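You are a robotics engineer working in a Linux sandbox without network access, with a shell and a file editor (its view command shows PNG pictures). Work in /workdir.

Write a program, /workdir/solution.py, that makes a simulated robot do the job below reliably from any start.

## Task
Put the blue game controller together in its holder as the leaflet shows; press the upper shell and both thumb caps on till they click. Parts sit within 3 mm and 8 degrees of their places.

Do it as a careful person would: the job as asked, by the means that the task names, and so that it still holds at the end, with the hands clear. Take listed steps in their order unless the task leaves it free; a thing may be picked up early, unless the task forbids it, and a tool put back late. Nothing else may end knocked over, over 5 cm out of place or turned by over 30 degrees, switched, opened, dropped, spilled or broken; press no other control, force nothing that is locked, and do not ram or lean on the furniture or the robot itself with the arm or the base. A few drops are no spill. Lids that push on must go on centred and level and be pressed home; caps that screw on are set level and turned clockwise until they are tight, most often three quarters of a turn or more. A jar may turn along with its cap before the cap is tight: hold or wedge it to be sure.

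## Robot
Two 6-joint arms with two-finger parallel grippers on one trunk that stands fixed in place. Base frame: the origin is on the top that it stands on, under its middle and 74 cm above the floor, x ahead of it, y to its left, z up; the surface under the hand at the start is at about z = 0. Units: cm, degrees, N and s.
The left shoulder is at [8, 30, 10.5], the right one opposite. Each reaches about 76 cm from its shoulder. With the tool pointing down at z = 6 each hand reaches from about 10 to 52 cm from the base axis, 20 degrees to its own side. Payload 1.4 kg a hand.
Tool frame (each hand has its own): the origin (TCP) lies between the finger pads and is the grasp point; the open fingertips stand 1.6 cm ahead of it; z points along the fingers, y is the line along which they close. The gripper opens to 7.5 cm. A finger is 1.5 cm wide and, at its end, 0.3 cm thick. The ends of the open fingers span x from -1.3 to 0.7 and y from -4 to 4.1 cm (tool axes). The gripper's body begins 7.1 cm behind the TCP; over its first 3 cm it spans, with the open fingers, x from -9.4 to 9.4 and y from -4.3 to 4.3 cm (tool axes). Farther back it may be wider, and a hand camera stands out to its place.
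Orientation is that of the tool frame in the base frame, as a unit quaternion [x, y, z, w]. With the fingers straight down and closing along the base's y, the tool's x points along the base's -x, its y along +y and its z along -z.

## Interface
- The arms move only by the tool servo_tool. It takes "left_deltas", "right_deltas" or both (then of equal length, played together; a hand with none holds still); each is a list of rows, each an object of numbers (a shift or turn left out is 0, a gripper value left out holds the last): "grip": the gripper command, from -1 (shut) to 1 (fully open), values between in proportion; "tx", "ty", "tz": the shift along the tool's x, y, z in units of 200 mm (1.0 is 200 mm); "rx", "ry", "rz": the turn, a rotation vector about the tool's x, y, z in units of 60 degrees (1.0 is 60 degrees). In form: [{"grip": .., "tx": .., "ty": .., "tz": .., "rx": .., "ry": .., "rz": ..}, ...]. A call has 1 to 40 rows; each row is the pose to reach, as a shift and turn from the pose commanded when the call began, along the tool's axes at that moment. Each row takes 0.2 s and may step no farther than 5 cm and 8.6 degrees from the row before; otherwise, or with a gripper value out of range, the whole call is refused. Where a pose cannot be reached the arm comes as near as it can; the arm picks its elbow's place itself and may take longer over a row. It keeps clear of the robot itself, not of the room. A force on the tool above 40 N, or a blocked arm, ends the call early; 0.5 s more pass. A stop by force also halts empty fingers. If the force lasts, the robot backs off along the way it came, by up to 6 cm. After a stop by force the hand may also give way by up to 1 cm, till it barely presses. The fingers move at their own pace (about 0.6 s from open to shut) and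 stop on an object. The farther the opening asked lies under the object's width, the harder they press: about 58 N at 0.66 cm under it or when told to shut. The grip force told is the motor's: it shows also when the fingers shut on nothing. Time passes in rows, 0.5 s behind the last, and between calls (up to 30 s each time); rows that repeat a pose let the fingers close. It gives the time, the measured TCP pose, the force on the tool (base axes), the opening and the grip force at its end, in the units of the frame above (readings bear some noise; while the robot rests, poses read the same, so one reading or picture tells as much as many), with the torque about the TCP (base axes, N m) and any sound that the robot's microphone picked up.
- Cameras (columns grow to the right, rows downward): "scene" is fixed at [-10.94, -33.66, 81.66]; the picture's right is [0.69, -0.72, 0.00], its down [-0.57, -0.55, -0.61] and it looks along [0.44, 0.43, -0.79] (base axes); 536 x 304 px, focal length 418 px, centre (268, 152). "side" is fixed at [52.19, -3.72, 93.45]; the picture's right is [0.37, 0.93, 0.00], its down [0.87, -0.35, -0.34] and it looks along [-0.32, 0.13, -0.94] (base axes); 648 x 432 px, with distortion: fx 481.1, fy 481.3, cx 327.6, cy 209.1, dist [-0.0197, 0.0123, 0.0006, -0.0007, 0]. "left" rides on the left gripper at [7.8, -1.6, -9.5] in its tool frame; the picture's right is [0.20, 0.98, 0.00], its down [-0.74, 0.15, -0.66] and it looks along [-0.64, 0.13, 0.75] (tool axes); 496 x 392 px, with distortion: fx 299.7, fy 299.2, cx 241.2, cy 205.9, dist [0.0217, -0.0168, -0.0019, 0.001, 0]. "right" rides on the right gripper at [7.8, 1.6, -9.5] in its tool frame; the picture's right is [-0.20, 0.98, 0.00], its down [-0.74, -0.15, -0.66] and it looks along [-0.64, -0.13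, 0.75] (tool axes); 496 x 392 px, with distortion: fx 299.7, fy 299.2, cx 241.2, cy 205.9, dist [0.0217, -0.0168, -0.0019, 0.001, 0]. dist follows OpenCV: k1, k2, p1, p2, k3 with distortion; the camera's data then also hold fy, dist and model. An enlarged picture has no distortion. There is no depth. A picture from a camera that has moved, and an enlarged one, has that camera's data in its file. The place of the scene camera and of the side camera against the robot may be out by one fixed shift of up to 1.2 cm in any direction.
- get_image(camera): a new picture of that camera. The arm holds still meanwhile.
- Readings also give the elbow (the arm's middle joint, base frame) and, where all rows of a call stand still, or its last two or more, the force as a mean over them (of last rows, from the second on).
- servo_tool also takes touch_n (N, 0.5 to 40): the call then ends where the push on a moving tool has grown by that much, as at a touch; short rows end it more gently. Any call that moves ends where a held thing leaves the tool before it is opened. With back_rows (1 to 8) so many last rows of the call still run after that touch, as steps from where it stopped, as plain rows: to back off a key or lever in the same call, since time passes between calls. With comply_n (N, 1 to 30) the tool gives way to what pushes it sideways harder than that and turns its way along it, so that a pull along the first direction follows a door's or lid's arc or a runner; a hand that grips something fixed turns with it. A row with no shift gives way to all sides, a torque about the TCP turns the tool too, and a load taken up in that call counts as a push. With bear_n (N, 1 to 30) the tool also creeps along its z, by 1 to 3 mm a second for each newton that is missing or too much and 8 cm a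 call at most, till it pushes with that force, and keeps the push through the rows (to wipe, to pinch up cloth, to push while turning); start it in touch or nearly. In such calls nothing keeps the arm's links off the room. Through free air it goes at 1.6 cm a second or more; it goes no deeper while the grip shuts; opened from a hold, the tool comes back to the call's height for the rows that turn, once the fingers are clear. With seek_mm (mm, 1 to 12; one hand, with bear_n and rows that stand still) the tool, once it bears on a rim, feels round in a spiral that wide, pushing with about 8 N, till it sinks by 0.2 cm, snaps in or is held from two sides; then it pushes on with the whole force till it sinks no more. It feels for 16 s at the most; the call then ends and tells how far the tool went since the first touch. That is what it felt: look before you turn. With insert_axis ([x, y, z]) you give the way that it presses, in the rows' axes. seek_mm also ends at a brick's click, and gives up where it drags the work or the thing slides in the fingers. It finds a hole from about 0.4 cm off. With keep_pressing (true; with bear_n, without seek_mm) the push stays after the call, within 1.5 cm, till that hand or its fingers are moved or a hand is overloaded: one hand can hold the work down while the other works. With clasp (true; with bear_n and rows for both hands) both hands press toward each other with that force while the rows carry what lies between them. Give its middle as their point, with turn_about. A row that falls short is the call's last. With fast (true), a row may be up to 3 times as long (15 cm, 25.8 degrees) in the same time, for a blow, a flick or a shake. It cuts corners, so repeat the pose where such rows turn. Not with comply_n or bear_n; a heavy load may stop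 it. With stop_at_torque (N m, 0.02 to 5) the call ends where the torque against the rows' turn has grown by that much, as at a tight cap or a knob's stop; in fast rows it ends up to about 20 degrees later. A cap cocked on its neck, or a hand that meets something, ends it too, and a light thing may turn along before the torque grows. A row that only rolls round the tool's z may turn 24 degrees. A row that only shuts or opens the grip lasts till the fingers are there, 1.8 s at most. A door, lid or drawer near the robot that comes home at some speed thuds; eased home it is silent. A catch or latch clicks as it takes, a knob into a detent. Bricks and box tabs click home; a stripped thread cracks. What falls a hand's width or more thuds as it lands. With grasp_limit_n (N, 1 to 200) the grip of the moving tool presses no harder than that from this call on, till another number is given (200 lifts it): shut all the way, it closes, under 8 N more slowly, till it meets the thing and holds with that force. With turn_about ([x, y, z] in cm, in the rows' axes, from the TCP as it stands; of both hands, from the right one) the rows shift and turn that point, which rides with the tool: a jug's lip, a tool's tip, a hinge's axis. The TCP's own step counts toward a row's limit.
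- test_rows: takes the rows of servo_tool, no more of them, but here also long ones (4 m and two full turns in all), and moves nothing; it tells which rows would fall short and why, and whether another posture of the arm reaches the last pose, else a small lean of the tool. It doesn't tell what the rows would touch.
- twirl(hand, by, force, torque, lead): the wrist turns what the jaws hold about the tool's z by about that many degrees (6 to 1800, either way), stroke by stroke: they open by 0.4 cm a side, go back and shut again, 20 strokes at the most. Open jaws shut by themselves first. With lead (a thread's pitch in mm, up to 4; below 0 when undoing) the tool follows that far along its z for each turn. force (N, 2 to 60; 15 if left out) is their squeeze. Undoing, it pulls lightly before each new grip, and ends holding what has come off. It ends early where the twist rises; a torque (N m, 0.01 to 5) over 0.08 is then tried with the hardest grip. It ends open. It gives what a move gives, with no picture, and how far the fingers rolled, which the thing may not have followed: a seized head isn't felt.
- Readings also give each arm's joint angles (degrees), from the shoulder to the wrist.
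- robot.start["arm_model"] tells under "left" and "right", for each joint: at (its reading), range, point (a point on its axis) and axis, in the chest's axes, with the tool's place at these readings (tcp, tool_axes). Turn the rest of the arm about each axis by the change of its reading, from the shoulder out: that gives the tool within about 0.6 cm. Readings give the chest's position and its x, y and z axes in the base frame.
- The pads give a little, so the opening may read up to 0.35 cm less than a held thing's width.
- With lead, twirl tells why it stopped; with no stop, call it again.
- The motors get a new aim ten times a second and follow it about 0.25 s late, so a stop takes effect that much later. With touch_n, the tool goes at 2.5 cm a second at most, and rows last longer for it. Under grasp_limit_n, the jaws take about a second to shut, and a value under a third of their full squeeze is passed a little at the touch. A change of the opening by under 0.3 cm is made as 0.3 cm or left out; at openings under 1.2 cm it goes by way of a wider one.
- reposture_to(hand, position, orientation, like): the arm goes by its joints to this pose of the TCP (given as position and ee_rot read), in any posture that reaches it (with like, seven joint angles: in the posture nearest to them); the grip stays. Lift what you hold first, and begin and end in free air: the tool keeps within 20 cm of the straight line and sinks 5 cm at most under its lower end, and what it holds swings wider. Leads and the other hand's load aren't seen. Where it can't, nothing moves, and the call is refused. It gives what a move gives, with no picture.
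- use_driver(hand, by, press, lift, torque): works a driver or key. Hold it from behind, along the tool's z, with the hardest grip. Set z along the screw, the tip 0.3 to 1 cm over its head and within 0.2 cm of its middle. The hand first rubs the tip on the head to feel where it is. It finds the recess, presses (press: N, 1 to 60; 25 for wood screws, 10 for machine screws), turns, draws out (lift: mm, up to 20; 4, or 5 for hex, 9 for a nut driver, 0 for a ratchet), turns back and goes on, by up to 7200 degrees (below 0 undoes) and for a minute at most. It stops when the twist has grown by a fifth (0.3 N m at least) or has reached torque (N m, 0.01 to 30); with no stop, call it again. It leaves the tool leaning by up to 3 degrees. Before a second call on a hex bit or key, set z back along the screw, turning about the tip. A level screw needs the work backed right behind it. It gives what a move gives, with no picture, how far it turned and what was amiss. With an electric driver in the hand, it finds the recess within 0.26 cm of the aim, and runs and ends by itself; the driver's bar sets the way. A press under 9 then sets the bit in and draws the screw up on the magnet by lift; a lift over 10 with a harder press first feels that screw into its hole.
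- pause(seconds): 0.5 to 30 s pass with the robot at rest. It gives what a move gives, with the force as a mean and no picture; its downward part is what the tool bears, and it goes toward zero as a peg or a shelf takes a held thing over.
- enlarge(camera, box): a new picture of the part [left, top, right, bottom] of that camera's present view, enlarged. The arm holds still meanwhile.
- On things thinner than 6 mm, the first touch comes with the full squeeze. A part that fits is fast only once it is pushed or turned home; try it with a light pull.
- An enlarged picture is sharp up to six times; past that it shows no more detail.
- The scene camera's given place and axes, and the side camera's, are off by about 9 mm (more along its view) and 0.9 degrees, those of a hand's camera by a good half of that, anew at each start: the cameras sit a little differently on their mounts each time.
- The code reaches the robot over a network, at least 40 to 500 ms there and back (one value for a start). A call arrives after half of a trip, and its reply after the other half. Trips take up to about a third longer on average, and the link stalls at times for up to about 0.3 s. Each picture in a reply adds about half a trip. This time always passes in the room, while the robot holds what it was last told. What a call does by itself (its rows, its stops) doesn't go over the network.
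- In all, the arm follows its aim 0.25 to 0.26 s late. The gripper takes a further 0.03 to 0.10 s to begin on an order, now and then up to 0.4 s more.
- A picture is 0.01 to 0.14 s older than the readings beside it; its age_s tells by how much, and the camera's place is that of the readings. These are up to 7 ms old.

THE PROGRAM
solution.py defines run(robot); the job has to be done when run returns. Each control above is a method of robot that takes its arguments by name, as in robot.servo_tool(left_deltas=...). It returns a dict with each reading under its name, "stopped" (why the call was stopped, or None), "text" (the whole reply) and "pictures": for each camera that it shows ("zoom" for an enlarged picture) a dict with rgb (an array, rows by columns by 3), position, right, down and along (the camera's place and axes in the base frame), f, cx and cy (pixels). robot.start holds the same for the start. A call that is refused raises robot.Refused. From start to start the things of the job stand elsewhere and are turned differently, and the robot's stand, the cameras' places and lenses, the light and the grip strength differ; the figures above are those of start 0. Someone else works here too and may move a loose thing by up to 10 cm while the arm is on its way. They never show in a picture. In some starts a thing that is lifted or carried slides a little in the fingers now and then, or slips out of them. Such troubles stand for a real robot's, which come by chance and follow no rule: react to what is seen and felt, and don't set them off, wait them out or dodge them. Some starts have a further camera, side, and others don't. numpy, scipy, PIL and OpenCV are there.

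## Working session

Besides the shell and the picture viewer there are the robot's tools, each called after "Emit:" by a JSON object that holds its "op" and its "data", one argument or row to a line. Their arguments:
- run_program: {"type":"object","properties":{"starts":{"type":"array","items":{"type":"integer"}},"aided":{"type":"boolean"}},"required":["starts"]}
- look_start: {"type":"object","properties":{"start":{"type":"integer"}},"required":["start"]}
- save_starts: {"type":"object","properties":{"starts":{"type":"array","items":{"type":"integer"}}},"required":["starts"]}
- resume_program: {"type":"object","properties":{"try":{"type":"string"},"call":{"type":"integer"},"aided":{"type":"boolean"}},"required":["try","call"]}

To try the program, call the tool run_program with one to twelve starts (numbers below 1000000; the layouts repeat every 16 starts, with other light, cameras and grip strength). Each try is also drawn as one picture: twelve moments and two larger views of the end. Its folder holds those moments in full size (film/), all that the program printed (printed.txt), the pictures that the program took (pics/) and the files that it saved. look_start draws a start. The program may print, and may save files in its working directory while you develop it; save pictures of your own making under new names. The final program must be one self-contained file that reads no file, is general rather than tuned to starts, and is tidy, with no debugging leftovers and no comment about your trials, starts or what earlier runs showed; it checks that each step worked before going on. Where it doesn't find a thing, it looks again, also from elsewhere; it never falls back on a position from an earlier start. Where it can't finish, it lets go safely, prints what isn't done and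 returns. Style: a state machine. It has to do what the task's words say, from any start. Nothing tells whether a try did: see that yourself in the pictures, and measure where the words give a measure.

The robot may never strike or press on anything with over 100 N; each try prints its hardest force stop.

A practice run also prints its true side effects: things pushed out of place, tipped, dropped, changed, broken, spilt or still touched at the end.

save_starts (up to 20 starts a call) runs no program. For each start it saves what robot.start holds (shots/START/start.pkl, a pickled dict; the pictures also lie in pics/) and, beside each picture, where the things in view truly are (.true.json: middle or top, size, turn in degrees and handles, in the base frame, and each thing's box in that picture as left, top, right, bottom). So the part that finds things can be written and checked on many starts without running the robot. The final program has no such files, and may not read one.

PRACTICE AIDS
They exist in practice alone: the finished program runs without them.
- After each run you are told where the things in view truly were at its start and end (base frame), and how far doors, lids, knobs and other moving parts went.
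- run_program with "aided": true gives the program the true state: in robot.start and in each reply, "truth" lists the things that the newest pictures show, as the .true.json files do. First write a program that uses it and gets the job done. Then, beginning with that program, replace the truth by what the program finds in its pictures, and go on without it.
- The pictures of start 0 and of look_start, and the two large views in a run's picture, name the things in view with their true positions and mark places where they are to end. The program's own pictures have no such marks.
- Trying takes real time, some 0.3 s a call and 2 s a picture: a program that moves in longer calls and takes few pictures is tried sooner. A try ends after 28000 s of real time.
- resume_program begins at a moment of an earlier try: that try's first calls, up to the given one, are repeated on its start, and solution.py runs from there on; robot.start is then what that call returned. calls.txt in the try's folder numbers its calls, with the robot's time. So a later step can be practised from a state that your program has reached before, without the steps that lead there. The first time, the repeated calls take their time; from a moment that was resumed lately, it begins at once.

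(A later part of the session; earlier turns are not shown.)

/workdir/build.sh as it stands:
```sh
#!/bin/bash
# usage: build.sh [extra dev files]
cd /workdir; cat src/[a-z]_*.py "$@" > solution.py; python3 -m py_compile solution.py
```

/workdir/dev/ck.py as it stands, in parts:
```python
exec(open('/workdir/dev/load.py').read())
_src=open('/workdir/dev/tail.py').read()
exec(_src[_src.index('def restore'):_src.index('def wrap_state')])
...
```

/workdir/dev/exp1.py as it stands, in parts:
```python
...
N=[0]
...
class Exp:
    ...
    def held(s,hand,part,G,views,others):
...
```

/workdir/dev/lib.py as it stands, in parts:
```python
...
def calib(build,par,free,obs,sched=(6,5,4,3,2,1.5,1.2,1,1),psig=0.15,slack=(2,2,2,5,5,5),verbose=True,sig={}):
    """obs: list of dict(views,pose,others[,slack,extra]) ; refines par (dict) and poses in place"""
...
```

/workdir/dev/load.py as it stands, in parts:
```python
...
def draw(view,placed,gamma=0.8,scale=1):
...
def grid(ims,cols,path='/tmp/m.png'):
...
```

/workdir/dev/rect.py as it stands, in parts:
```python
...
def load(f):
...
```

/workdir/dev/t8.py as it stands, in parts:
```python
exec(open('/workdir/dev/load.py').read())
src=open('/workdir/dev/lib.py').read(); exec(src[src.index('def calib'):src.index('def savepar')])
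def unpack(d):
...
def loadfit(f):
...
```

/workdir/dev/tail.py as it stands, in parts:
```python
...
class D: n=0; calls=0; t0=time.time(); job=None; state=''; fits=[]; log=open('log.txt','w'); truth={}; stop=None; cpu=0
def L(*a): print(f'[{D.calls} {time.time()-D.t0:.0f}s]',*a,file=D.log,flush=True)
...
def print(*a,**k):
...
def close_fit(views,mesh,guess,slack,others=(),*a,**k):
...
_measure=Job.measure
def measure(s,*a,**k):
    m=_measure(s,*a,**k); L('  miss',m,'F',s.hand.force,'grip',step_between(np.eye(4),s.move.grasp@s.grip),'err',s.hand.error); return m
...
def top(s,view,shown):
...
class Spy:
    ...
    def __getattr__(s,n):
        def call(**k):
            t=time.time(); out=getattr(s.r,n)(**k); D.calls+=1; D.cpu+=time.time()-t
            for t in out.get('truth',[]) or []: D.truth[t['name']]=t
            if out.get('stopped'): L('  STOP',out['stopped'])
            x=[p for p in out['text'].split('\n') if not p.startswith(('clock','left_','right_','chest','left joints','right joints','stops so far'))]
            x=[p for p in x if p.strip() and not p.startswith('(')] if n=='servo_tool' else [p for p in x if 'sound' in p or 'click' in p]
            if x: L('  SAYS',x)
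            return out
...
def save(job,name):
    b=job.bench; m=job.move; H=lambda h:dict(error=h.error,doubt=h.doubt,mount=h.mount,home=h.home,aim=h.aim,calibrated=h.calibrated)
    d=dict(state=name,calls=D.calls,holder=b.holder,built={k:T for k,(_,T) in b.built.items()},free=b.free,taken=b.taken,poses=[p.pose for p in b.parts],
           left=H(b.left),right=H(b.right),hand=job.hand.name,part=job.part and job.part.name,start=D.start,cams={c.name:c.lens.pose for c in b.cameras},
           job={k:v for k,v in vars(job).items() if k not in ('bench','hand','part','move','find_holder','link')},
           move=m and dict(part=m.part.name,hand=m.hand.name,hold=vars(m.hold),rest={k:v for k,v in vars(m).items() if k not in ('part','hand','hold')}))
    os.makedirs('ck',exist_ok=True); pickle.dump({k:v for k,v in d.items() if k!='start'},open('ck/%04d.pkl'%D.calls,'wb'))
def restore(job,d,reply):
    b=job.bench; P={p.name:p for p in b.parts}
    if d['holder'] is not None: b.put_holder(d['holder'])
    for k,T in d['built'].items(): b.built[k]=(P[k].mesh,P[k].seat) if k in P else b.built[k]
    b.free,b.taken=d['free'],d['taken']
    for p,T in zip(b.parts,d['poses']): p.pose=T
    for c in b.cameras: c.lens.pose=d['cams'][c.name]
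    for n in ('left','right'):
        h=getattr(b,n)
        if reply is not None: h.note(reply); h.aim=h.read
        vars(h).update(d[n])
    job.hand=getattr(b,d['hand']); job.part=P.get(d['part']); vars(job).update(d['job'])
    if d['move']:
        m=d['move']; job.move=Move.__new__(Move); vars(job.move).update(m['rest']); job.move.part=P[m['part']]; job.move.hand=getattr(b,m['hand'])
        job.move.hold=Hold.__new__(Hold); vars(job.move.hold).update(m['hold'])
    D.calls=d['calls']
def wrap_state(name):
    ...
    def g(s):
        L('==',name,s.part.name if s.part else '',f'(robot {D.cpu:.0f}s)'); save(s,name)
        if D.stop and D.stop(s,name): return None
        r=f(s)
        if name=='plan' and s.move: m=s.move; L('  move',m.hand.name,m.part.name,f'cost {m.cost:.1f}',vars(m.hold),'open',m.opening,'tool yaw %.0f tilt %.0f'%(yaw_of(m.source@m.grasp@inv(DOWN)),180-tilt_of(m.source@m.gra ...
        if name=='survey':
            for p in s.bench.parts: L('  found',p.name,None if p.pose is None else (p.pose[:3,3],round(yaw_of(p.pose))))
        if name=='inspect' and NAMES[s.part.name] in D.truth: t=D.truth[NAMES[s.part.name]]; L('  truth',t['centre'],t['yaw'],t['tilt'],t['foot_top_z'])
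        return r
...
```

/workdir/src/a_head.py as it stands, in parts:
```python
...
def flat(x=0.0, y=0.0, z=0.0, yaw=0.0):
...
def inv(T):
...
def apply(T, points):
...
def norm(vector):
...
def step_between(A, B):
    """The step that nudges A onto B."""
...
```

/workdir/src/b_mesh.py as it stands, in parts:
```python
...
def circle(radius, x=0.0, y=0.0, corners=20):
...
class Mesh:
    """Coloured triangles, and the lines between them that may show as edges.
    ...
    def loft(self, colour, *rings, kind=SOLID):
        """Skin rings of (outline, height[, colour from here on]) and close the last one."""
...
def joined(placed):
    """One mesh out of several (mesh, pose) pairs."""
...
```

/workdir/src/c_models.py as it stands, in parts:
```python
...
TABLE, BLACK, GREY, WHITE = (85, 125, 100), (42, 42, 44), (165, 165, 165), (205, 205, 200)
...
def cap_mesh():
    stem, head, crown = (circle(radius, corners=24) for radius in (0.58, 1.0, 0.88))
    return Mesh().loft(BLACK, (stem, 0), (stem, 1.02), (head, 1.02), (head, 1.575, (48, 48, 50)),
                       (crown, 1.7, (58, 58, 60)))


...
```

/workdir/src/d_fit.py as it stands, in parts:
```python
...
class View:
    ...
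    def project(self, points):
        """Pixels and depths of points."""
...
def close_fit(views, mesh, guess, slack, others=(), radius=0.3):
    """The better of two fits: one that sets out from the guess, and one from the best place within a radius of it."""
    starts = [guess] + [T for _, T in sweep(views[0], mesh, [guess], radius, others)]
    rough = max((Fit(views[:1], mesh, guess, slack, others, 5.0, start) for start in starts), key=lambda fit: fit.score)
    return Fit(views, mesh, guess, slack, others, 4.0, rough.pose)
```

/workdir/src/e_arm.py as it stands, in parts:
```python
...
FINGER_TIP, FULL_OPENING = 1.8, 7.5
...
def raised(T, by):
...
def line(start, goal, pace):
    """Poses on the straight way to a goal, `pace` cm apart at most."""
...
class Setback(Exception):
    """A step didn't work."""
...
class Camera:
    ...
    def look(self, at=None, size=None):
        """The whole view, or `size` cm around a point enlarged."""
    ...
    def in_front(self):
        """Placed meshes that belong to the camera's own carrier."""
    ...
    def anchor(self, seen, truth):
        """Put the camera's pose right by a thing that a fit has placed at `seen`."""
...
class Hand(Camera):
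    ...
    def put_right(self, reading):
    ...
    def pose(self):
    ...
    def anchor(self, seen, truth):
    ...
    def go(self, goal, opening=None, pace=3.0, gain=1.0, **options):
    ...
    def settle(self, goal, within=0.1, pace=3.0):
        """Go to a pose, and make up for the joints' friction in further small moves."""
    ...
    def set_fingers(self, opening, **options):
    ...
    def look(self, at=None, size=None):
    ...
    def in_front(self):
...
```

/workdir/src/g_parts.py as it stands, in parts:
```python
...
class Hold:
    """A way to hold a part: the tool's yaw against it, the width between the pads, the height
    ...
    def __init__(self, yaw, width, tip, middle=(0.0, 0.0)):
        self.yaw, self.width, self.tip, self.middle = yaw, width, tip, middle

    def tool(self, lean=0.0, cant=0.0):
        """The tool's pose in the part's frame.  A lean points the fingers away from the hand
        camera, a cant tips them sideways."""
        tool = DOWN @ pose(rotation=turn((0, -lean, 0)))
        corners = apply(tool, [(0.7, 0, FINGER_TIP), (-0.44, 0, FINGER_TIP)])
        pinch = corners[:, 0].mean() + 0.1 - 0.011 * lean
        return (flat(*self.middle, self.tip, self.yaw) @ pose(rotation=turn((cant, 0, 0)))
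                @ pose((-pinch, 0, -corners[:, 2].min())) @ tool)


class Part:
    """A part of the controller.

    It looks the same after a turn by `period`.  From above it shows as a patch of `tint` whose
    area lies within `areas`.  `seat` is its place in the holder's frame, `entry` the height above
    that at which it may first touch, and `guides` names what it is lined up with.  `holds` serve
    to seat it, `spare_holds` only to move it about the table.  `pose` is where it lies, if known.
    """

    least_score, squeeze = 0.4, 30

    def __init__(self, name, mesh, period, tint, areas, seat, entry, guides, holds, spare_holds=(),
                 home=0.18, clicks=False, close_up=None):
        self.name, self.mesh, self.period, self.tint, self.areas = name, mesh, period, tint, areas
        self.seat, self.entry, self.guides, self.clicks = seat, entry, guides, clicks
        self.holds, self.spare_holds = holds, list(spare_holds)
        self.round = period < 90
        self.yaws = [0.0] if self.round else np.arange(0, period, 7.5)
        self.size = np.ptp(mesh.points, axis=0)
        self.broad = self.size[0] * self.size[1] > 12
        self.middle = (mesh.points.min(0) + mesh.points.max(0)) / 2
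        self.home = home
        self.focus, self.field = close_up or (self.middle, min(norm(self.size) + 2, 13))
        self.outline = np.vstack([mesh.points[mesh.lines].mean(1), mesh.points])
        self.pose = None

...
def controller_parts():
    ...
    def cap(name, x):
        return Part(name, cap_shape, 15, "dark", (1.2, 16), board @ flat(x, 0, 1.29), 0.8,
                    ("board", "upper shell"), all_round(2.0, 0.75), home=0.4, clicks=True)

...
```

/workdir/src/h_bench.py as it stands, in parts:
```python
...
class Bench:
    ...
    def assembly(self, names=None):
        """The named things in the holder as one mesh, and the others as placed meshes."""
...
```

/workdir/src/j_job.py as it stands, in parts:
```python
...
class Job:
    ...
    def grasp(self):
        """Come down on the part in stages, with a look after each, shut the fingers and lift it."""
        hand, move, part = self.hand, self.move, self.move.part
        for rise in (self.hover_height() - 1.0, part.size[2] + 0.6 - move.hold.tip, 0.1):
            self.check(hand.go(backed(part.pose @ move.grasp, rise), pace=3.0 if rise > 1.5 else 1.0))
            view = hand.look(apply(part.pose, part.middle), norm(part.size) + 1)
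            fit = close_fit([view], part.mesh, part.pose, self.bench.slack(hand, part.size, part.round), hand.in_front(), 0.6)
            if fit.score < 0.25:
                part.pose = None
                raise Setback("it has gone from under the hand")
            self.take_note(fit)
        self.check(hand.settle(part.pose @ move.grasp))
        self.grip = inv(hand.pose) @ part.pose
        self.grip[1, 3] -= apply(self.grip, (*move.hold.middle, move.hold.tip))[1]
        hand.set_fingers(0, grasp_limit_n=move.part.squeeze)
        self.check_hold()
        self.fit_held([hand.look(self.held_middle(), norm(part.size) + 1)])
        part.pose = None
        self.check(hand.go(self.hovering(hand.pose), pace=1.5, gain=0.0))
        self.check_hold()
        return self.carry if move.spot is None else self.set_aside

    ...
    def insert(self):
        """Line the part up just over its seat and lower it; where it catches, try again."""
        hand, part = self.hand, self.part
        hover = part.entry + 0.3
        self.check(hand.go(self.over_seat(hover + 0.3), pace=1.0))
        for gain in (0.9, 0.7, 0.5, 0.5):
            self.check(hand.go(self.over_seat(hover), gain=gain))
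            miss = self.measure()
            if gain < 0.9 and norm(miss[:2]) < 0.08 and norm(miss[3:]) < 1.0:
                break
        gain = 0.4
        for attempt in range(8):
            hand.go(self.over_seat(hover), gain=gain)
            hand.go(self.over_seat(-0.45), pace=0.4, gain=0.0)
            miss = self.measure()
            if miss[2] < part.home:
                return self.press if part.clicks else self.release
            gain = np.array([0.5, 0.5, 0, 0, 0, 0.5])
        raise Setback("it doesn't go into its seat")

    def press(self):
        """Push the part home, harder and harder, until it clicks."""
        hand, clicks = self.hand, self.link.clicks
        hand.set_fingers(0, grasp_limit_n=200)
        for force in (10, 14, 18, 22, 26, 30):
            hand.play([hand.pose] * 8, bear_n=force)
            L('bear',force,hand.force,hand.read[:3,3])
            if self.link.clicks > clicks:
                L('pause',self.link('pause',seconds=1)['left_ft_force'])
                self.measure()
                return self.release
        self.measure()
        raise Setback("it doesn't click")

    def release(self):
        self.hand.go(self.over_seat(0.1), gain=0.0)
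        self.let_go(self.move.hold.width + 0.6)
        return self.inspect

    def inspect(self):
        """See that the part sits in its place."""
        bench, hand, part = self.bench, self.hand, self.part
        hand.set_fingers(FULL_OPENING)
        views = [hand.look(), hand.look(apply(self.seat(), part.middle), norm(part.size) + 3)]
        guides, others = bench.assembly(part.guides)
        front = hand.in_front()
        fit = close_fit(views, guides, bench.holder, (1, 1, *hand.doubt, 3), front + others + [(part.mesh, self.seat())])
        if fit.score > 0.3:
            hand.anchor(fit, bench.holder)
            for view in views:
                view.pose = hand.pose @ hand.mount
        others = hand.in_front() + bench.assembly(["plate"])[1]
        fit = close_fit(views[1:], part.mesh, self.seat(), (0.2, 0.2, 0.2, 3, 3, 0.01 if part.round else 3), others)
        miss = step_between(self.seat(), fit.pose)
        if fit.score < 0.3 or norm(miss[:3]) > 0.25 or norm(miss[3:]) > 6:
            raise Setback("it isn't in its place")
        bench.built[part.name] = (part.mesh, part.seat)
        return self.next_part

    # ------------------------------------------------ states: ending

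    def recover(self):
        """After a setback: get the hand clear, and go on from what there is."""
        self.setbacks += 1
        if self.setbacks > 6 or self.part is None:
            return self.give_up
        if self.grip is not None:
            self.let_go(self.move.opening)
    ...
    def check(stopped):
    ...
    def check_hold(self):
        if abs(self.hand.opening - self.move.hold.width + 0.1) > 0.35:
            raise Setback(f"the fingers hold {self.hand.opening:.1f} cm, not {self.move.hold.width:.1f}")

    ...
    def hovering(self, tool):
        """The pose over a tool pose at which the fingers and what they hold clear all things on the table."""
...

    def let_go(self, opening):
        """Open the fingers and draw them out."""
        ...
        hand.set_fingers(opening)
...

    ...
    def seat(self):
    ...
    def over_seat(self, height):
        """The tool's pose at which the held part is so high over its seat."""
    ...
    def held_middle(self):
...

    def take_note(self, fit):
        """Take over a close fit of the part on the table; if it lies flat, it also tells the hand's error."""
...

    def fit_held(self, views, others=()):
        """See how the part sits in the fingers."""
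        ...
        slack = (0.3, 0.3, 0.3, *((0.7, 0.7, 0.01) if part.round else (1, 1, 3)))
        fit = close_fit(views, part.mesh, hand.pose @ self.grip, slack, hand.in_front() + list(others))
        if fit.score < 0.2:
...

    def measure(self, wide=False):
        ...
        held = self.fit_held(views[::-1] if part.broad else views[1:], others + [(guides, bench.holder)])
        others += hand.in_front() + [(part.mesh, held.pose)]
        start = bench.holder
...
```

View /tmp/m.png

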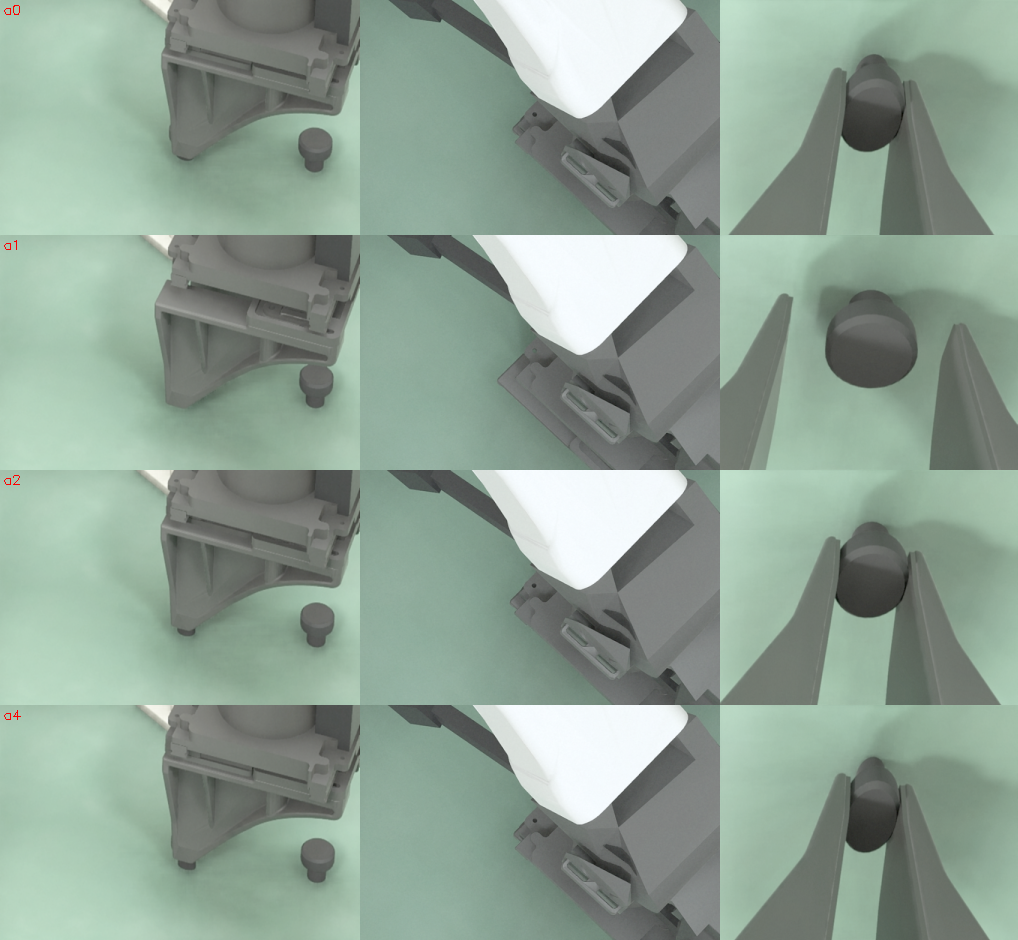

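```bash
cd /workdir
python3 - <<'EOF'
p='src/j_job.py'; s=open(p).read()
a=s.index("        gain = 0.4\n        for attempt"); b=s.index("    # ------------------------------------------------ states: ending")
s=s[:a]+'''        gain = 0.4
        for attempt in range(12):
            aside = flat(yaw=137 * attempt) @ flat(0.02 * max(attempt - 3, 0))
            hand.go(pose(aside[:3, 3]) @ self.over_seat(hover), gain=gain)
            hand.go(pose(aside[:3, 3]) @ self.over_seat(-0.45), pace=0.4, gain=0.0)
            if self.measure()[2] < part.home:
                return self.press if part.clicks and not part.soft else self.release
            gain = np.array([0.5, 0.5, 0, 0, 0, 0.5])
        raise Setback("it doesn't go into its seat")

    def press(self):
        """Press the held part home."""
        self.hand.set_fingers(0, grasp_limit_n=200)
        self.bear_down()
        return self.release

    def release(self):
        self.hand.go(self.over_seat(0.1), gain=0.0)
        self.let_go(self.move.hold.width + 0.6)
        return self.inspect

    def inspect(self):
        """See that the part sits in its place, and that it has clicked if it should."""
        bench, hand, part = self.bench, self.hand, self.part
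        hand.set_fingers(FULL_OPENING)
        views = [hand.look(), hand.look(apply(self.seat(), part.middle), norm(part.size) + 3)]
        guides, others = bench.assembly(part.guides)
        front = hand.in_front()
        fit = close_fit(views, guides, bench.holder, (1, 1, *hand.doubt, 3), front + others + [(part.mesh, self.seat())])
        if fit.score > 0.3:
            hand.anchor(fit, bench.holder)
            for view in views:
                view.pose = hand.pose @ hand.mount
        others = hand.in_front() + bench.assembly(["plate"])[1]
        fit = close_fit(views[1:], part.mesh, self.seat(), (0.2, 0.2, 0.2, 3, 3, 0.01 if part.round else 3), others)
        miss = step_between(self.seat(), fit.pose)
        unclicked = part.clicks and not part.clicked
        if fit.score < 0.3 or norm(miss[:2]) > 0.22 or abs(miss[2]) > (0.5 if unclicked else 0.2) or norm(miss[3:]) > 6:
            raise Setback("it isn't in its place")
        if unclicked:
            return self.push
        bench.built[part.name] = (part.mesh, part.seat)
        return self.next_part

    def push(self):
        """Press a soft part home from above, with the fingers shut."""
        hand = self.hand
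        touch = self.seat() @ Hold(self.move.hold.yaw, 0, self.part.size[2]).tool()
        hand.set_fingers(0, grasp_limit_n=20)
        self.check(hand.settle(raised(touch, 0.7), pace=1.0))
        hand.go(touch, pace=0.3, gain=0.0)
        self.bear_down()
        hand.go(self.hovering(raised(touch, 2.0)), pace=1.0, gain=0.0)
        return self.inspect

'''+s[b:]
s=s.replace('''    def let_go(self, opening):''','''    def bear_down(self):
        """Push harder and harder until a click is heard, and ease off again."""
        hand, clicks = self.hand, self.link.clicks
        start, depth = hand.put_right(hand.aim), 0.0
        while self.link.clicks == clicks and depth < 7:
            depth += 0.4 if hand.force[2] < 32 else 0.15
            if hand.go(raised(start, -depth), pace=0.2, gain=0.0):
                break
            L('bear',depth,hand.force,hand.read[:3,3])
        hand.go(start, pace=0.5, gain=0.0)
        self.part.clicked = self.link.clicks > clicks
        if not self.part.clicked:
            raise Setback("it doesn't click")

    def let_go(self, opening):''')
s=s.replace('''        if abs(self.hand.opening - self.move.hold.width + 0.1) > 0.35:''','''        if not -(0.9 if self.move.part.soft else 0.45) < self.hand.opening - self.move.hold.width < 0.6:''')
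s=s.replace("hand.set_fingers(0, grasp_limit_n=move.part.squeeze)","hand.set_fingers(0, grasp_limit_n=9 if part.soft else 30)")
s=s.replace("fit = close_fit(views, part.mesh, hand.pose @ self.grip, slack","fit = close_fit(views, self.held_mesh(), hand.pose @ self.grip, slack")
s=s.replace("others += hand.in_front() + [(part.mesh, held.pose)]","others += hand.in_front() + [(self.held_mesh(), held.pose)]")
s=s.replace('''    def take_note(self, fit):''','''    def held_mesh(self):
        """The held part's shape: a soft one is squashed between the pads."""
        part, across = self.move.part, self.grip[1, :3]
        if not part.soft:
            return part.mesh
        squash = 1 - self.hand.opening / self.move.hold.width
        return joined([(part.mesh, pose(rotation=np.eye(3) - squash * np.outer(across, across)))])

    def take_note(self, fit):''')
open(p,'w').write(s)
p='src/g_parts.py'; s=open(p).read()
s=s.replace("least_score, squeeze = 0.4, 30","least_score = 0.4")
s=s.replace("home=0.18, clicks=False, close_up=None):","home=0.18, clicks=False, soft=False, close_up=None):")
s=s.replace("        self.home = home\n","        self.home, self.soft, self.clicked = home, soft, False\n")
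s=s.replace("home=0.4, clicks=True)","home=0.4, clicks=True, soft=True)")
open(p,'w').write(s)
p='dev/tail.py'; s=open(p).read()
s=s.replace("poses=[p.pose for p in b.parts],","poses=[p.pose for p in b.parts],parts=[{k:getattr(p,k) for k in ('clicked',)} for p in b.parts],")
s=s.replace("    for c in b.cameras: c.lens.pose=d['cams'][c.name]","    for p,x in zip(b.parts,d.get('parts',[])): vars(p).update(x)\n    for c in b.cameras: c.lens.pose=d['cams'][c.name]")
s=s.replace("            for t in out.get('truth',[]) or []: D.truth[t['name']]=t","            for t in sorted(out.get('truth',[]) or [],key=lambda t:t['centre'][2]): D.truth[t['name']]=t")
open(p,'w').write(s)
EOF
cat > dev/r.py <<'EOF'
RESUME=('/workdir/runs/026_start14',517)
D.stop=lambda s,n: n in ('recover',) or D.calls>750
EOF
./build.sh dev/tail.py dev/r.py
```

```text
(no output)
```

Emit:
{"op": "resume_program", "data": {
  "try": "026_start14",
  "call": 517,
  "aided": true
}}

```text
start 14: the program ran to its end; ended at 646 s after 56 calls; force stops 0; side effects: none; picture: runs/029_start14/film.png
truly, at the start (base frame, cm): red rumble motor middle [23.6, 7.5, 1.2], turned 67.0 degrees; yellow rumble motor middle [28.5, 33.9, 1.2], turned -85.0 degrees; battery pack middle [17.2, 17.7, 0.6], turned -85.0 degrees; controller board middle [37.7, 30.8, 1.1], turned -180.0 degrees; cross key middle [14.5, 1.6, 0.9], turned -145.0 degrees; orange key row middle [45.6, 7.5, 0.9], turned 1.0 degrees; upper controller shell middle [38.6, -7.8, 1.0], turned 89.0 degrees; thumb cap middle [29.3, -4.7, 0.9], turned 112.0 degrees; thumb cap middle [23.9, 0.6, 0.9], turned -120.0 degrees; keypad board middle [47.0, -30.0, 2.4], turned -90.0 degrees; key switch middle [33.2, -30.5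, 0.8], turned -90.0 degrees; long board rest middle [47.0, -30.0, 0.7], turned -90.0 degrees; key switch middle [32.8, -25.5, 0.8], turned -90.0 degrees; small board rest middle [46.5, 36.0, 0.7], turned -90.0 degrees; key switch middle [33.2, -20.5, 0.8], turned -90.0 degrees; lower controller shell middle [36.8, 17.0, 1.7], turned -90.0 degrees
truly, at the end (base frame, cm): red rumble motor middle [34.3, 22.9, 2.1], turned 111.0 degrees; controller board middle [38.6, 16.9, 3.2], turned -90.0 degrees; cross key middle [37.8, 16.9, 3.2], turned -90.0 degrees; orange key row middle [40.0, 16.9, 3.2], turned -90.0 degrees; upper controller shell middle [36.8, 17.0, 2.8], turned -90.0 degrees; thumb cap middle [29.3, -4.7, 0.9], turned 112.0 degrees; thumb cap middle [38.5, 21.9, 4.4], turned -59.0 degrees; lower controller shell middle [36.8, 17.0, 1.7], turned -90.0 degrees; keypad board middle [47.0, -30.0, 2.4], turned -90.0 degrees; key switch middle [33.2, -30.5, 0.8], turned -90.0 degrees; long board rest middle [47.0, -30.0, 0.7], turned -90.0 degrees; key switch middle [32.8, -25.5, 0.8], turned -90.0 degrees; key switch middle [33.2, -20.5, 0.8], turned -90.0 degrees; key switch middle [27.0, -30.5, 0.8], turned -90.0 degrees; key switch middle [27.4, -25.5, 0.8], turned -90.0 degrees; small board rest middle [46.5, 36.0, 0.7], turned -90.0 degrees
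left thumb cap: it isn't in its place
```

```bash
cd /workdir && ./lg 029 ' grasp .*score\|locate' 170
```

```text
[517 27s] == press upper shell (robot 0s)
[519 33s] bear 0.4 [-0.5 0.6 6. ] [39.01 16.96 4.44]
[520 35s] bear 0.8 [ 0.3 -0.8 7.2] [39.02 16.92 4.41]
[521 38s] bear 1.2000000000000002 [-0.8 0.4 9.6] [39.02 16.92 4.36]
[522 42s] bear 1.6 [ 1. -1.2 12.3] [39. 16.88 4.32]
[523 45s] SAYS ['heard: snap']
[523 45s] bear 2.0 [ 0.3 -0.6 13.3] [38.95 16.89 4.22]
[524 49s] == release upper shell (robot 22s)
[528 53s] == inspect upper shell (robot 26s)
[531 57s] #1 inspect assembly score 0.74 n 603 at [36.69 17.23 0.06] yaw -90.4 tilt 0.2 moved [ 0.03 0.03 0.06 0. -0.25 0.13] 
[531 57s] #2 inspect upper shell score 0.84 n 255 at [36.63 17.22 1.76] yaw -90.7 tilt 1.0 moved [-0.03 0.02 -0.05 -0.32 -0.97 -0.15] 
[531 57s] truth [36.8, 17.0, 2.8] -90.0 0 [1.8, 3.7]
[531 57s] == next_part upper shell (robot 28s)
[531 57s] == plan left thumb cap (robot 28s)
[531 57s] move left left thumb cap cost 0.0 {'yaw': 90, 'width': 2.0, 'tip': 0.75, 'middle': (0.0, 0.0)} open 3.6 tool yaw -60 tilt 0 from [23.92 0.81 0. ] spot None
[531 57s] == approach left thumb cap (robot 28s)
[535 61s] == grasp left thumb cap (robot 31s)
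[547 69s] #8 fit_held assembly score 0.49 n 264 at [24.17 1.27 0.19] yaw -150.0 tilt 0.2 moved [-0.11 0.18 0.09 0.3 0.1 -0. ] 
[548 70s] == carry left thumb cap (robot 40s)
[552 75s] #9 fit_held assembly score 0.48 n 209 at [38.5 22.05 6.5 ] yaw -90.2 tilt 1.1 moved [-0.03 -0. 0.05 -0.33 -0.32 -0. ] 
[552 76s] #10 measure assembly score 0.66 n 596 at [36.07 17.22 -0.18] yaw -90.7 tilt 0.8 moved [ 0.03 0.04 -0.18 0.45 0.67 -0.18] 
[552 76s] miss [ 0.46 -0.09 3.28 -1.15 -1.48 0.53] F [ 0.3 0.7 -0.2] grip [ 0.01 -0.19 0.28 0.08 -0.4 -0.11]
[552 76s] == insert left thumb cap (robot 45s)
[556 82s] #11 fit_held assembly score 0.46 n 209 at [38.34 22.14 4.34] yaw -90.6 tilt 1.3 moved [-0.13 -0.01 0.13 -0.17 0.88 0. ] 
[556 82s] #12 measure assembly score 0.73 n 516 at [36.64 17.21 0.07] yaw -90.3 tilt 0.4 moved [-0.02 0.01 0.07 0.14 -0.36 0.23] 
[556 82s] miss [-0.13 -0.05 0.86 -0.13 1.63 -0.26] F [ 3.4 -1.3 1.2] grip [ 0.03 -0.32 0.41 -0.8 -0.58 -0.11]
[559 87s] #13 fit_held assembly score 0.46 n 205 at [38.46 22.17 4.41] yaw -90.5 tilt 0.9 moved [-0.05 -0. 0.04 0.07 0.53 -0. ] 
[559 88s] #14 measure assembly score 0.74 n 501 at [36.69 17.23 -0.01] yaw -90.6 tilt 0.1 moved [ 0.03 0.03 -0.01 0.06 -0.08 -0.07] 
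[559 88s] miss [-0.11 -0.03 1.02 0.01 0.98 0.16] F [ 2.7 -0.1 1. ] grip [ 0.03 -0.37 0.45 -1.33 -0.52 -0.11]
[562 91s] #15 fit_held assembly score 0.45 n 206 at [38.56 22.15 4.33] yaw -90.3 tilt 0.2 moved [ 0.03 -0. -0.04 -0.19 -0.01 -0. ] 
[562 92s] #16 measure assembly score 0.73 n 521 at [36.67 17.17 -0.04] yaw -90.4 tilt 0.2 moved [ 0.01 -0.03 -0.04 0.08 -0.14 0.13] 
[562 92s] miss [ 0.03 0. 0.97 -0.25 -0.04 0.16] F [ 1.9 -0.4 0.4] grip [ 0.03 -0.33 0.4 -1.32 -0.71 -0.11]
[566 99s] #17 fit_held assembly score 0.50 n 217 at [38.29 22.14 3.7 ] yaw -90.5 tilt 0.7 moved [-0.15 -0.01 0.14 0.67 1.03 -0. ] 
[566 100s] #18 measure assembly score 0.77 n 425 at [36.68 17.18 -0.05] yaw -90.6 tilt 0.2 moved [ 0.02 -0.02 -0.05 -0.15 -0.1 -0.04] 
[566 100s] miss [-0.26 -0.03 0.37 0.46 0.75 0.08] F [ 2. -0.5 2.4] grip [ 0.04 -0.48 0.55 -2.35 -0.05 -0.12]
[566 100s] == release left thumb cap (robot 64s)
[570 106s] == inspect left thumb cap (robot 70s)
[573 108s] #19 inspect assembly score 0.77 n 552 at [36.7 17.35 0.01] yaw -90.4 tilt 0.1 moved [ 0.04 0.15 0.01 -0.07 -0.12 0.18] 
[573 109s] #20 inspect left thumb cap score 0.63 n 211 at [38.77 22.18 3.25] yaw -90.5 tilt 0.4 moved [ 0.23 0. -0.14 0.14 -0.38 -0. ] 
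[573 109s] PRINT left thumb cap: it isn't in its place
[573 109s] == recover left thumb cap (robot 71s)
[573 109s] END
```

```bash
cd /workdir && cat > /tmp/a.py <<'EOF'
exec(open('/workdir/dev/t8.py').read())
ims=[]
for n in (7,8,13,17,20):
    d=loadfit(glob.glob('runs/029_start14/f/%03d_*.pkl'%n)[0]); v=d['views'][0]
    im=draw(v,[(d['mesh'],d['pose'])]+d['others'],0.55,1.6); c=(v.project(apply(d['pose'],(0,0,.9)))[0]*1.6).astype(int)
    ims.append(im[max(c[1]-230,0):c[1]+230,max(c[0]-210,0):c[0]+210])
grid(ims,3)
EOF
python3 /tmp/a.py
```

```text
(no output)
```

View /tmp/m.png

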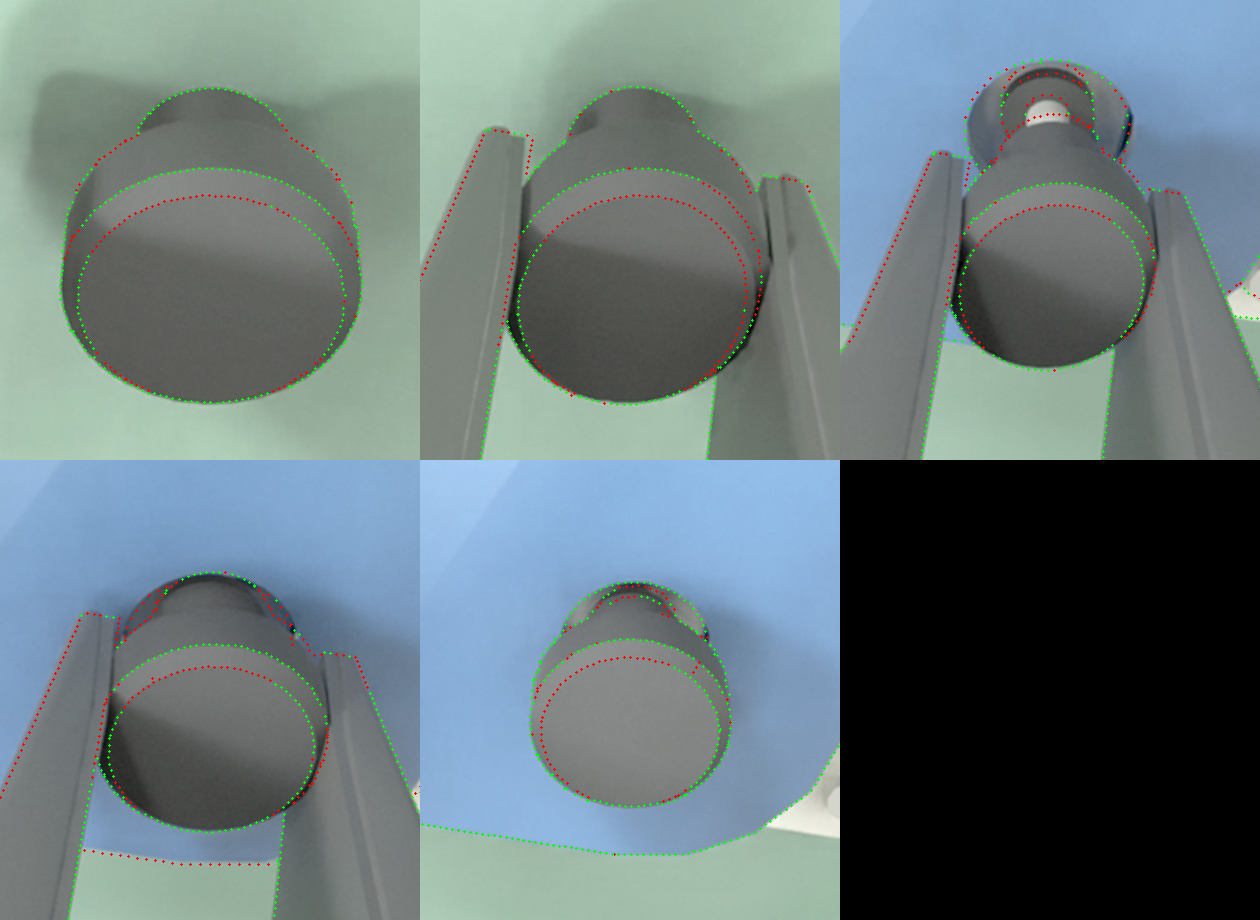

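```bash
cd /workdir && sed -n '/^def calib/,/^def savepar/p' dev/lib.py; ls runs/029_start14/f/*cap*.pkl runs/026_start14/f/*cap*.pkl; python3 - <<'EOF'
import pickle
o=pickle.load(open('/workdir/dev/obs_cap.pkl','rb')) if 0 else None
EOF
```

```text
def calib(build,par,free,obs,sched=(6,5,4,3,2,1.5,1.2,1,1),psig=0.15,slack=(2,2,2,5,5,5),verbose=True,sig={}):
    """obs: list of dict(views,pose,others[,slack,extra]) ; refines par (dict) and poses in place"""
    p0=dict(par)
    for spread in sched:
        m=build(par); D=[]
        for k in free:
            q=dict(par); q[k]+=1e-3; D.append((build(q).points-m.points)/1e-3)
        D=np.array(D).reshape(len(free),-1,3)
        n=len(free); N=n+6*len(obs); H=np.zeros((N,N)); g=np.zeros(N); sc=[]
        for j,o in enumerate(obs):
            T=o['pose']; sl=np.r_[0:n,n+6*j:n+6*j+6]
            for v in o['views']:
                e=Edges(v,m,T,o.get('others',()),spacing=3)
                if len(e)<5: continue
                e.search(spread*1.5+1); gap,b=e.match(T,spread); J=e.jacobian(T)
                a,c=m.lines[e.line].T
                dP=D[:,a]*(1-e.share)[None,:,None]+D[:,c]*e.share[None,:,None]
                Jp=np.einsum('kni,ni->nk',dP@T[:3,:3].T,J[:,:3])
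                JJ=np.c_[Jp,J]; W=JJ.T*b
                H[np.ix_(sl,sl)]+=W@JJ; g[sl]+=W@gap; sc.append(e.match(T,1.2)[1].mean())
            P=np.diag(1/np.array(o.get('slack',slack),float)**2); s6=sl[n:]
            H[np.ix_(s6,s6)]+=P
            if 'prior' in o: g[s6]+=P@step_between(T,o['prior'])
        for i,k in enumerate(free):
            s=sig.get(k,psig); H[i,i]+=1/s**2*4; g[i]+=(p0[k]-par[k])/s**2*4
        d=np.linalg.solve(H,g)
        for i,k in enumerate(free): par[k]+=d[i]
        for j,o in enumerate(obs): o['pose']=nudged(o['pose'],d[n+6*j:n+6*j+6])
        if verbose: print('spread',spread,'score %.3f'%np.mean(sc),end='; ')
    sd=np.sqrt(np.diag(np.linalg.inv(H)))[:n]
    print(); print(', '.join(f'{k}={par[k]:.3f}'+('?' if s>0.02 else '') for k,s in zip(free,sd)))
def savepar(name):
runs/026_start14/f/015_locate_left_thumb_cap_0.66.pkl
runs/026_start14/f/017_grasp_left_thumb_cap_0.65.pkl
runs/026_start14/f/018_grasp_left_thumb_cap_0.55.pkl
runs/026_start14/f/019_grasp_left_thumb_cap_0.60.pkl
runs/029_start14/f/003_locate_left_thumb_cap_0.66.pkl
runs/029_start14/f/005_grasp_left_thumb_cap_0.64.pkl
runs/029_start14/f/006_grasp_left_thumb_cap_0.56.pkl
runs/029_start14/f/007_grasp_left_thumb_cap_0.59.pkl
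runs/029_start14/f/020_inspect_left_thumb_cap_0.63.pkl
```

```bash
cd /workdir && python3 - <<'EOF'
p='dev/t8.py'; s=open(p).read()
s=s.replace("src=open('/workdir/dev/lib.py')","exec(open('/workdir/src/d_fit.py').read().replace('        self.points, self.pixels, self.normals =','        self.line, self.share = line[keep], share[keep]\\n        self.points, self.pixels, self.normals ='))\nsrc=open('/workdir/dev/lib.py')")
open(p,'w').write(s)
EOF
cat > /tmp/a.py <<'EOF'
exec(open('/workdir/dev/t8.py').read())
def build(p):
    c=lambda r:circle(r,corners=24)
    return Mesh().loft(BLACK,(c(p['rs']),0),(c(p['rs']),p['z0']),(c(p['r0']),p['z0']+0.001),(c(1.0),p['z1']),(c(1.0),p['z2'],(50,50,52)),(c(p['rc']),1.7,(56,56,58)))
obs=[loadfit(f) for f in glob.glob('runs/02[69]_start14/f/*cap*.pkl')]
for o in obs: o['prior']=o['pose'].copy(); o['slack']=(1,1,1,.05,.05,.01)
par=dict(rs=.58,z0=1.0,r0=.85,z1=1.15,z2=1.57,rc=.88)
calib(build,par,list(par),obs,sched=(5,4,3,3,2,2,1.5,1.2,1,1))
ims=[]
for o in obs:
    print(step_between(o['prior'],o['pose'])[:3],end='')
for d in obs[::2]+obs[-1:]:
    v=d['views'][0]
    im=draw(v,[(build(par),d['pose'])]+d['others'],0.55,1.6); c=(v.project(apply(d['pose'],(0,0,.9)))[0]*1.6).astype(int)
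    ims.append(im[max(c[1]-200,0):c[1]+200,max(c[0]-190,0):c[0]+190])
grid(ims,3)
EOF
python3 /tmp/a.py
```

```text
spread 5 score 0.575; spread 4 score 0.630; spread 3 score 0.633; spread 3 score 0.636; spread 2 score 0.633; spread 2 score 0.636; spread 1.5 score 0.638; spread 1.2 score 0.635; spread 1 score 0.636; spread 1 score 0.637; 
rs=0.579, z0=0.998?, r0=0.851?, z1=1.050, z2=1.562, rc=0.881
[-0.01  0.01  0.03][-0.02  0.02  0.05][-0.01  0.01  0.03][-0.01  0.01  0.04][-0.02 -0.    0.04][-0.02  0.02  0.06][-0.01  0.01  0.02][-0.01  0.01  0.03][-0.01  0.02  0.04]
```

View /tmp/m.png

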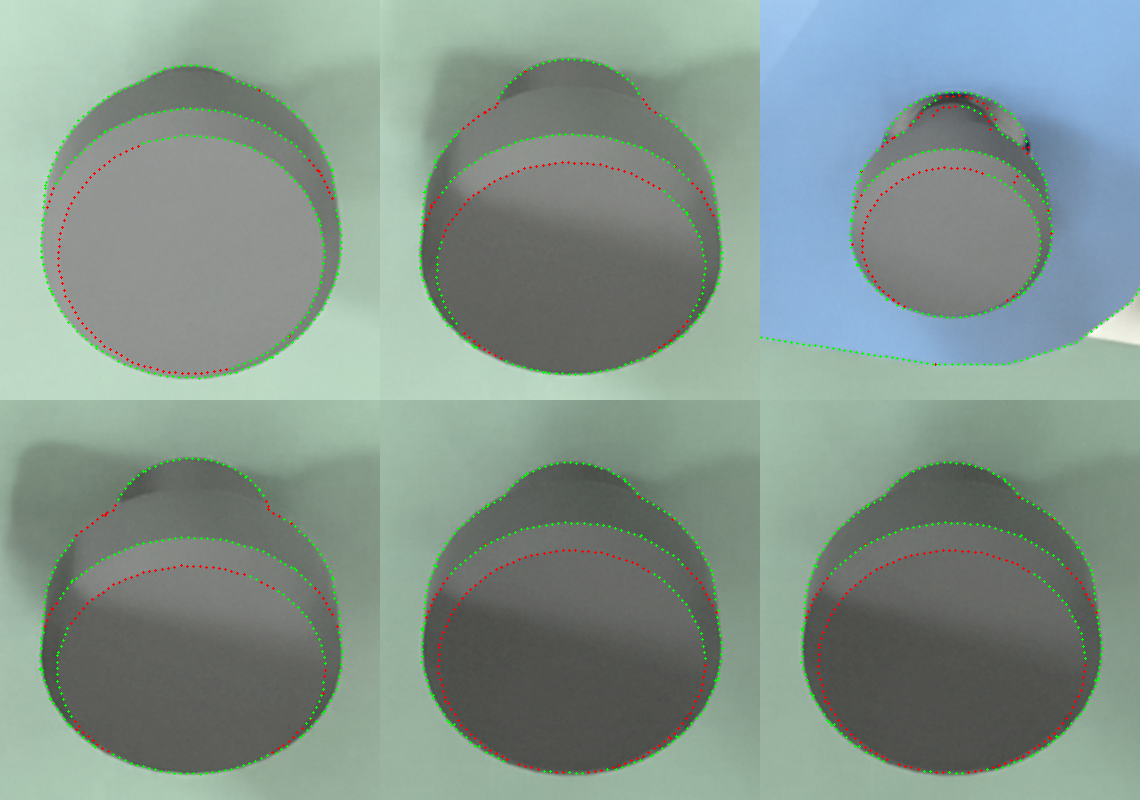

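```bash
cd /workdir && cat > /tmp/a.py <<'EOF'
exec(open('/workdir/dev/t8.py').read())
cap=cap_mesh()
for n in (8,9,13):
    d=loadfit(glob.glob('runs/029_start14/f/%03d_*.pkl'%n)[0]); tool=d['others'][0][1]; across=(inv(tool)@d['pose'])[1,:3]
    S=lambda s:pose(rotation=np.eye(3)-(1-s)*np.outer(across,across))
    print('opening',np.ptp(d['mesh'].points@across),'grip',(inv(tool)@d['pose'])[:3,3],(inv(tool)@d['guess'])[:3,3])
    for w in (1.6,1.7,1.75,1.8,1.85,1.9):
        f=close_fit(d['views'],joined([(cap,S(w/2))]),d['guess'],d['slack'],d['others']); print('   ',w,'%.3f'%f.score,(inv(tool)@f.pose)[:3,3])
EOF
python3 /tmp/a.py
```

```text
opening 1.6800651105341986 grip [ 0.2  -0.01  2.32] [-0.01 -0.    2.41]
    1.6 0.378 [ 0.33 -0.04  2.11]
    1.7 0.517 [ 0.21 -0.01  2.3 ]
    1.75 0.626 [0.14 0.01 2.39]
    1.8 0.581 [0.06 0.02 2.5 ]
    1.85 0.491 [0.04 0.03 2.53]
    1.9 0.447 [0.02 0.06 2.54]
opening 1.6832867250698764 grip [ 0.22 -0.01  2.27] [ 0.2  -0.01  2.32]
    1.6 0.422 [ 0.32 -0.04  2.14]
    1.7 0.570 [ 0.21 -0.01  2.29]
    1.75 0.672 [0.13 0.01 2.41]
    1.8 0.625 [0.04 0.03 2.52]
    1.85 0.546 [0.01 0.05 2.56]
    1.9 0.482 [-0.03  0.07  2.62]
opening 1.6835281076661062 grip [ 0.4  -0.03  2.1 ] [ 0.35 -0.03  2.14]
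    1.6 0.411 [ 0.46 -0.05  2.04]
    1.7 0.529 [ 0.31 -0.01  2.2 ]
    1.75 0.598 [0.14 0.01 2.38]
    1.8 0.586 [0.06 0.02 2.5 ]
    1.85 0.501 [0.04 0.04 2.54]
    1.9 0.401 [0.07 0.01 2.49]
```

```bash
cd /workdir && python3 - <<'EOF'
p='src/d_fit.py'; s=open(p).read()
s+='''

def reckoned(seen, eye, expected, slack, doubt):
    """The shift along the line of sight that best squares a point that was seen with its expected place.

    Only its size tells how far off a thing is, which leaves some `doubt`.  `slack` is that of the expected place.
    """
    sight = (seen - eye) / norm(seen - eye)
    weights = sight / np.square(slack)
    return pose(sight * (weights @ (expected - seen)) / (weights @ sight + 1 / doubt ** 2))


'''
s=s.replace("rough.pose)\n\n\n\n\ndef reckoned","rough.pose)\n\n\ndef reckoned")
open(p,'w').write(s)
p='src/c_models.py'; s=open(p).read()
s=s.replace("(stem, 1.02), (head, 1.02), (head, 1.575, (48, 48, 50)),\n                       (crown, 1.7, (58, 58, 60)))","(stem, 1.04), (head, 1.04), (head, 1.565, (50, 50, 52)),\n                       (crown, 1.7, (56, 56, 58)))")
open(p,'w').write(s)
p='src/g_parts.py'; s=open(p).read()
s=s.replace("        self.broad = ","        self.depth_doubt = (0.7 if soft else 0.3) / self.size[0]\n        self.broad = ")
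open(p,'w').write(s)
p='src/j_job.py'; s=open(p).read()
s=s.replace("squash = 1 - self.hand.opening / self.move.hold.width","squash = 1 - (self.hand.opening + 0.08) / self.move.hold.width")
s=s.replace('''        self.grip = inv(hand.pose) @ part.pose
        self.grip[1, 3] -= apply(self.grip, (*move.hold.middle, move.hold.tip))[1]
        hand.set_fingers(0, grasp_limit_n=9 if part.soft else 30)
        self.check_hold()
        self.fit_held([hand.look(self.held_middle(), norm(part.size) + 1)])''','''        hand.set_fingers(0, grasp_limit_n=9 if part.soft else 30)
        self.grip = inv(hand.pose) @ part.pose
        self.grip[1, 3] -= apply(self.grip, move.hold.pinch)[1]
        self.check_hold()
        self.fit_held([hand.look(self.held_middle(), norm(part.size) + 1)], shift=(0.2, 0.2, 0.06))''')
a=s.index("    def fit_held"); b=s.index("    def measure")
s=s[:a]+'''    def fit_held(self, views, others=(), shift=(0.05, 0.05, 0.2)):
        """See how the part sits in the fingers.  `shift` is how far it may have slid since the last look."""
        hand, part, pinch = self.hand, self.move.part, self.move.hold.pinch
        expected = hand.pose @ self.grip
        slack = (0.3, 0.3, 0.3, *((0.7, 0.7, 0.01) if part.round else (1, 1, 3)))
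        fit = close_fit(views, self.held_mesh(), expected, slack, hand.in_front() + list(others))
        if fit.score < 0.2:
            raise Setback("it doesn't show between the fingers")
        eye = views[0].pose[:3, 3]
        self.grip = inv(hand.pose) @ reckoned(apply(fit.pose, pinch), eye, apply(expected, pinch), shift, part.depth_doubt) @ fit.pose
        return fit

'''+s[b:]
s=s.replace('''        miss = step_between(self.seat(), fit.pose)
        unclicked''','''        seen, expected = (apply(T, part.middle) for T in (fit.pose, self.seat()))
        miss = step_between(self.seat(), reckoned(seen, views[1].pose[:3, 3], expected, (0.06, 0.06, 0.3), part.depth_doubt) @ fit.pose)
        L('  inspect miss',miss)
        unclicked''')
open(p,'w').write(s)
p='src/g_parts.py'; s=open(p).read()
s=s.replace("        self.yaw, self.width, self.tip, self.middle = yaw, width, tip, middle\n","        self.yaw, self.width, self.tip, self.middle = yaw, width, tip, middle\n        self.pinch = np.array([*middle, tip + 0.4])\n")
s=s.replace("        pinch = corners[:, 0].mean() + 0.1 - 0.011 * lean","        ahead = corners[:, 0].mean() + 0.1 - 0.011 * lean").replace("pose((-pinch, 0,","pose((-ahead, 0,")
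open(p,'w').write(s)
p='dev/tail.py'; s=open(p).read()
s=s.replace("job.move.hold=Hold.__new__(Hold); vars(job.move.hold).update(m['hold'])","job.move.hold=Hold(*[m['hold'][k] for k in ('yaw','width','tip','middle')])")
s=s.replace("vars(m.hold),'open'","(m.hold.yaw,m.hold.width,m.hold.middle),'open'")
open(p,'w').write(s)
EOF
cat > dev/r.py <<'EOF'
RESUME=('/workdir/runs/029_start14',535)
D.stop=lambda s,n: n in ('recover',) or D.calls>750
EOF
./build.sh dev/tail.py dev/r.py
```

```text
(no output)
```

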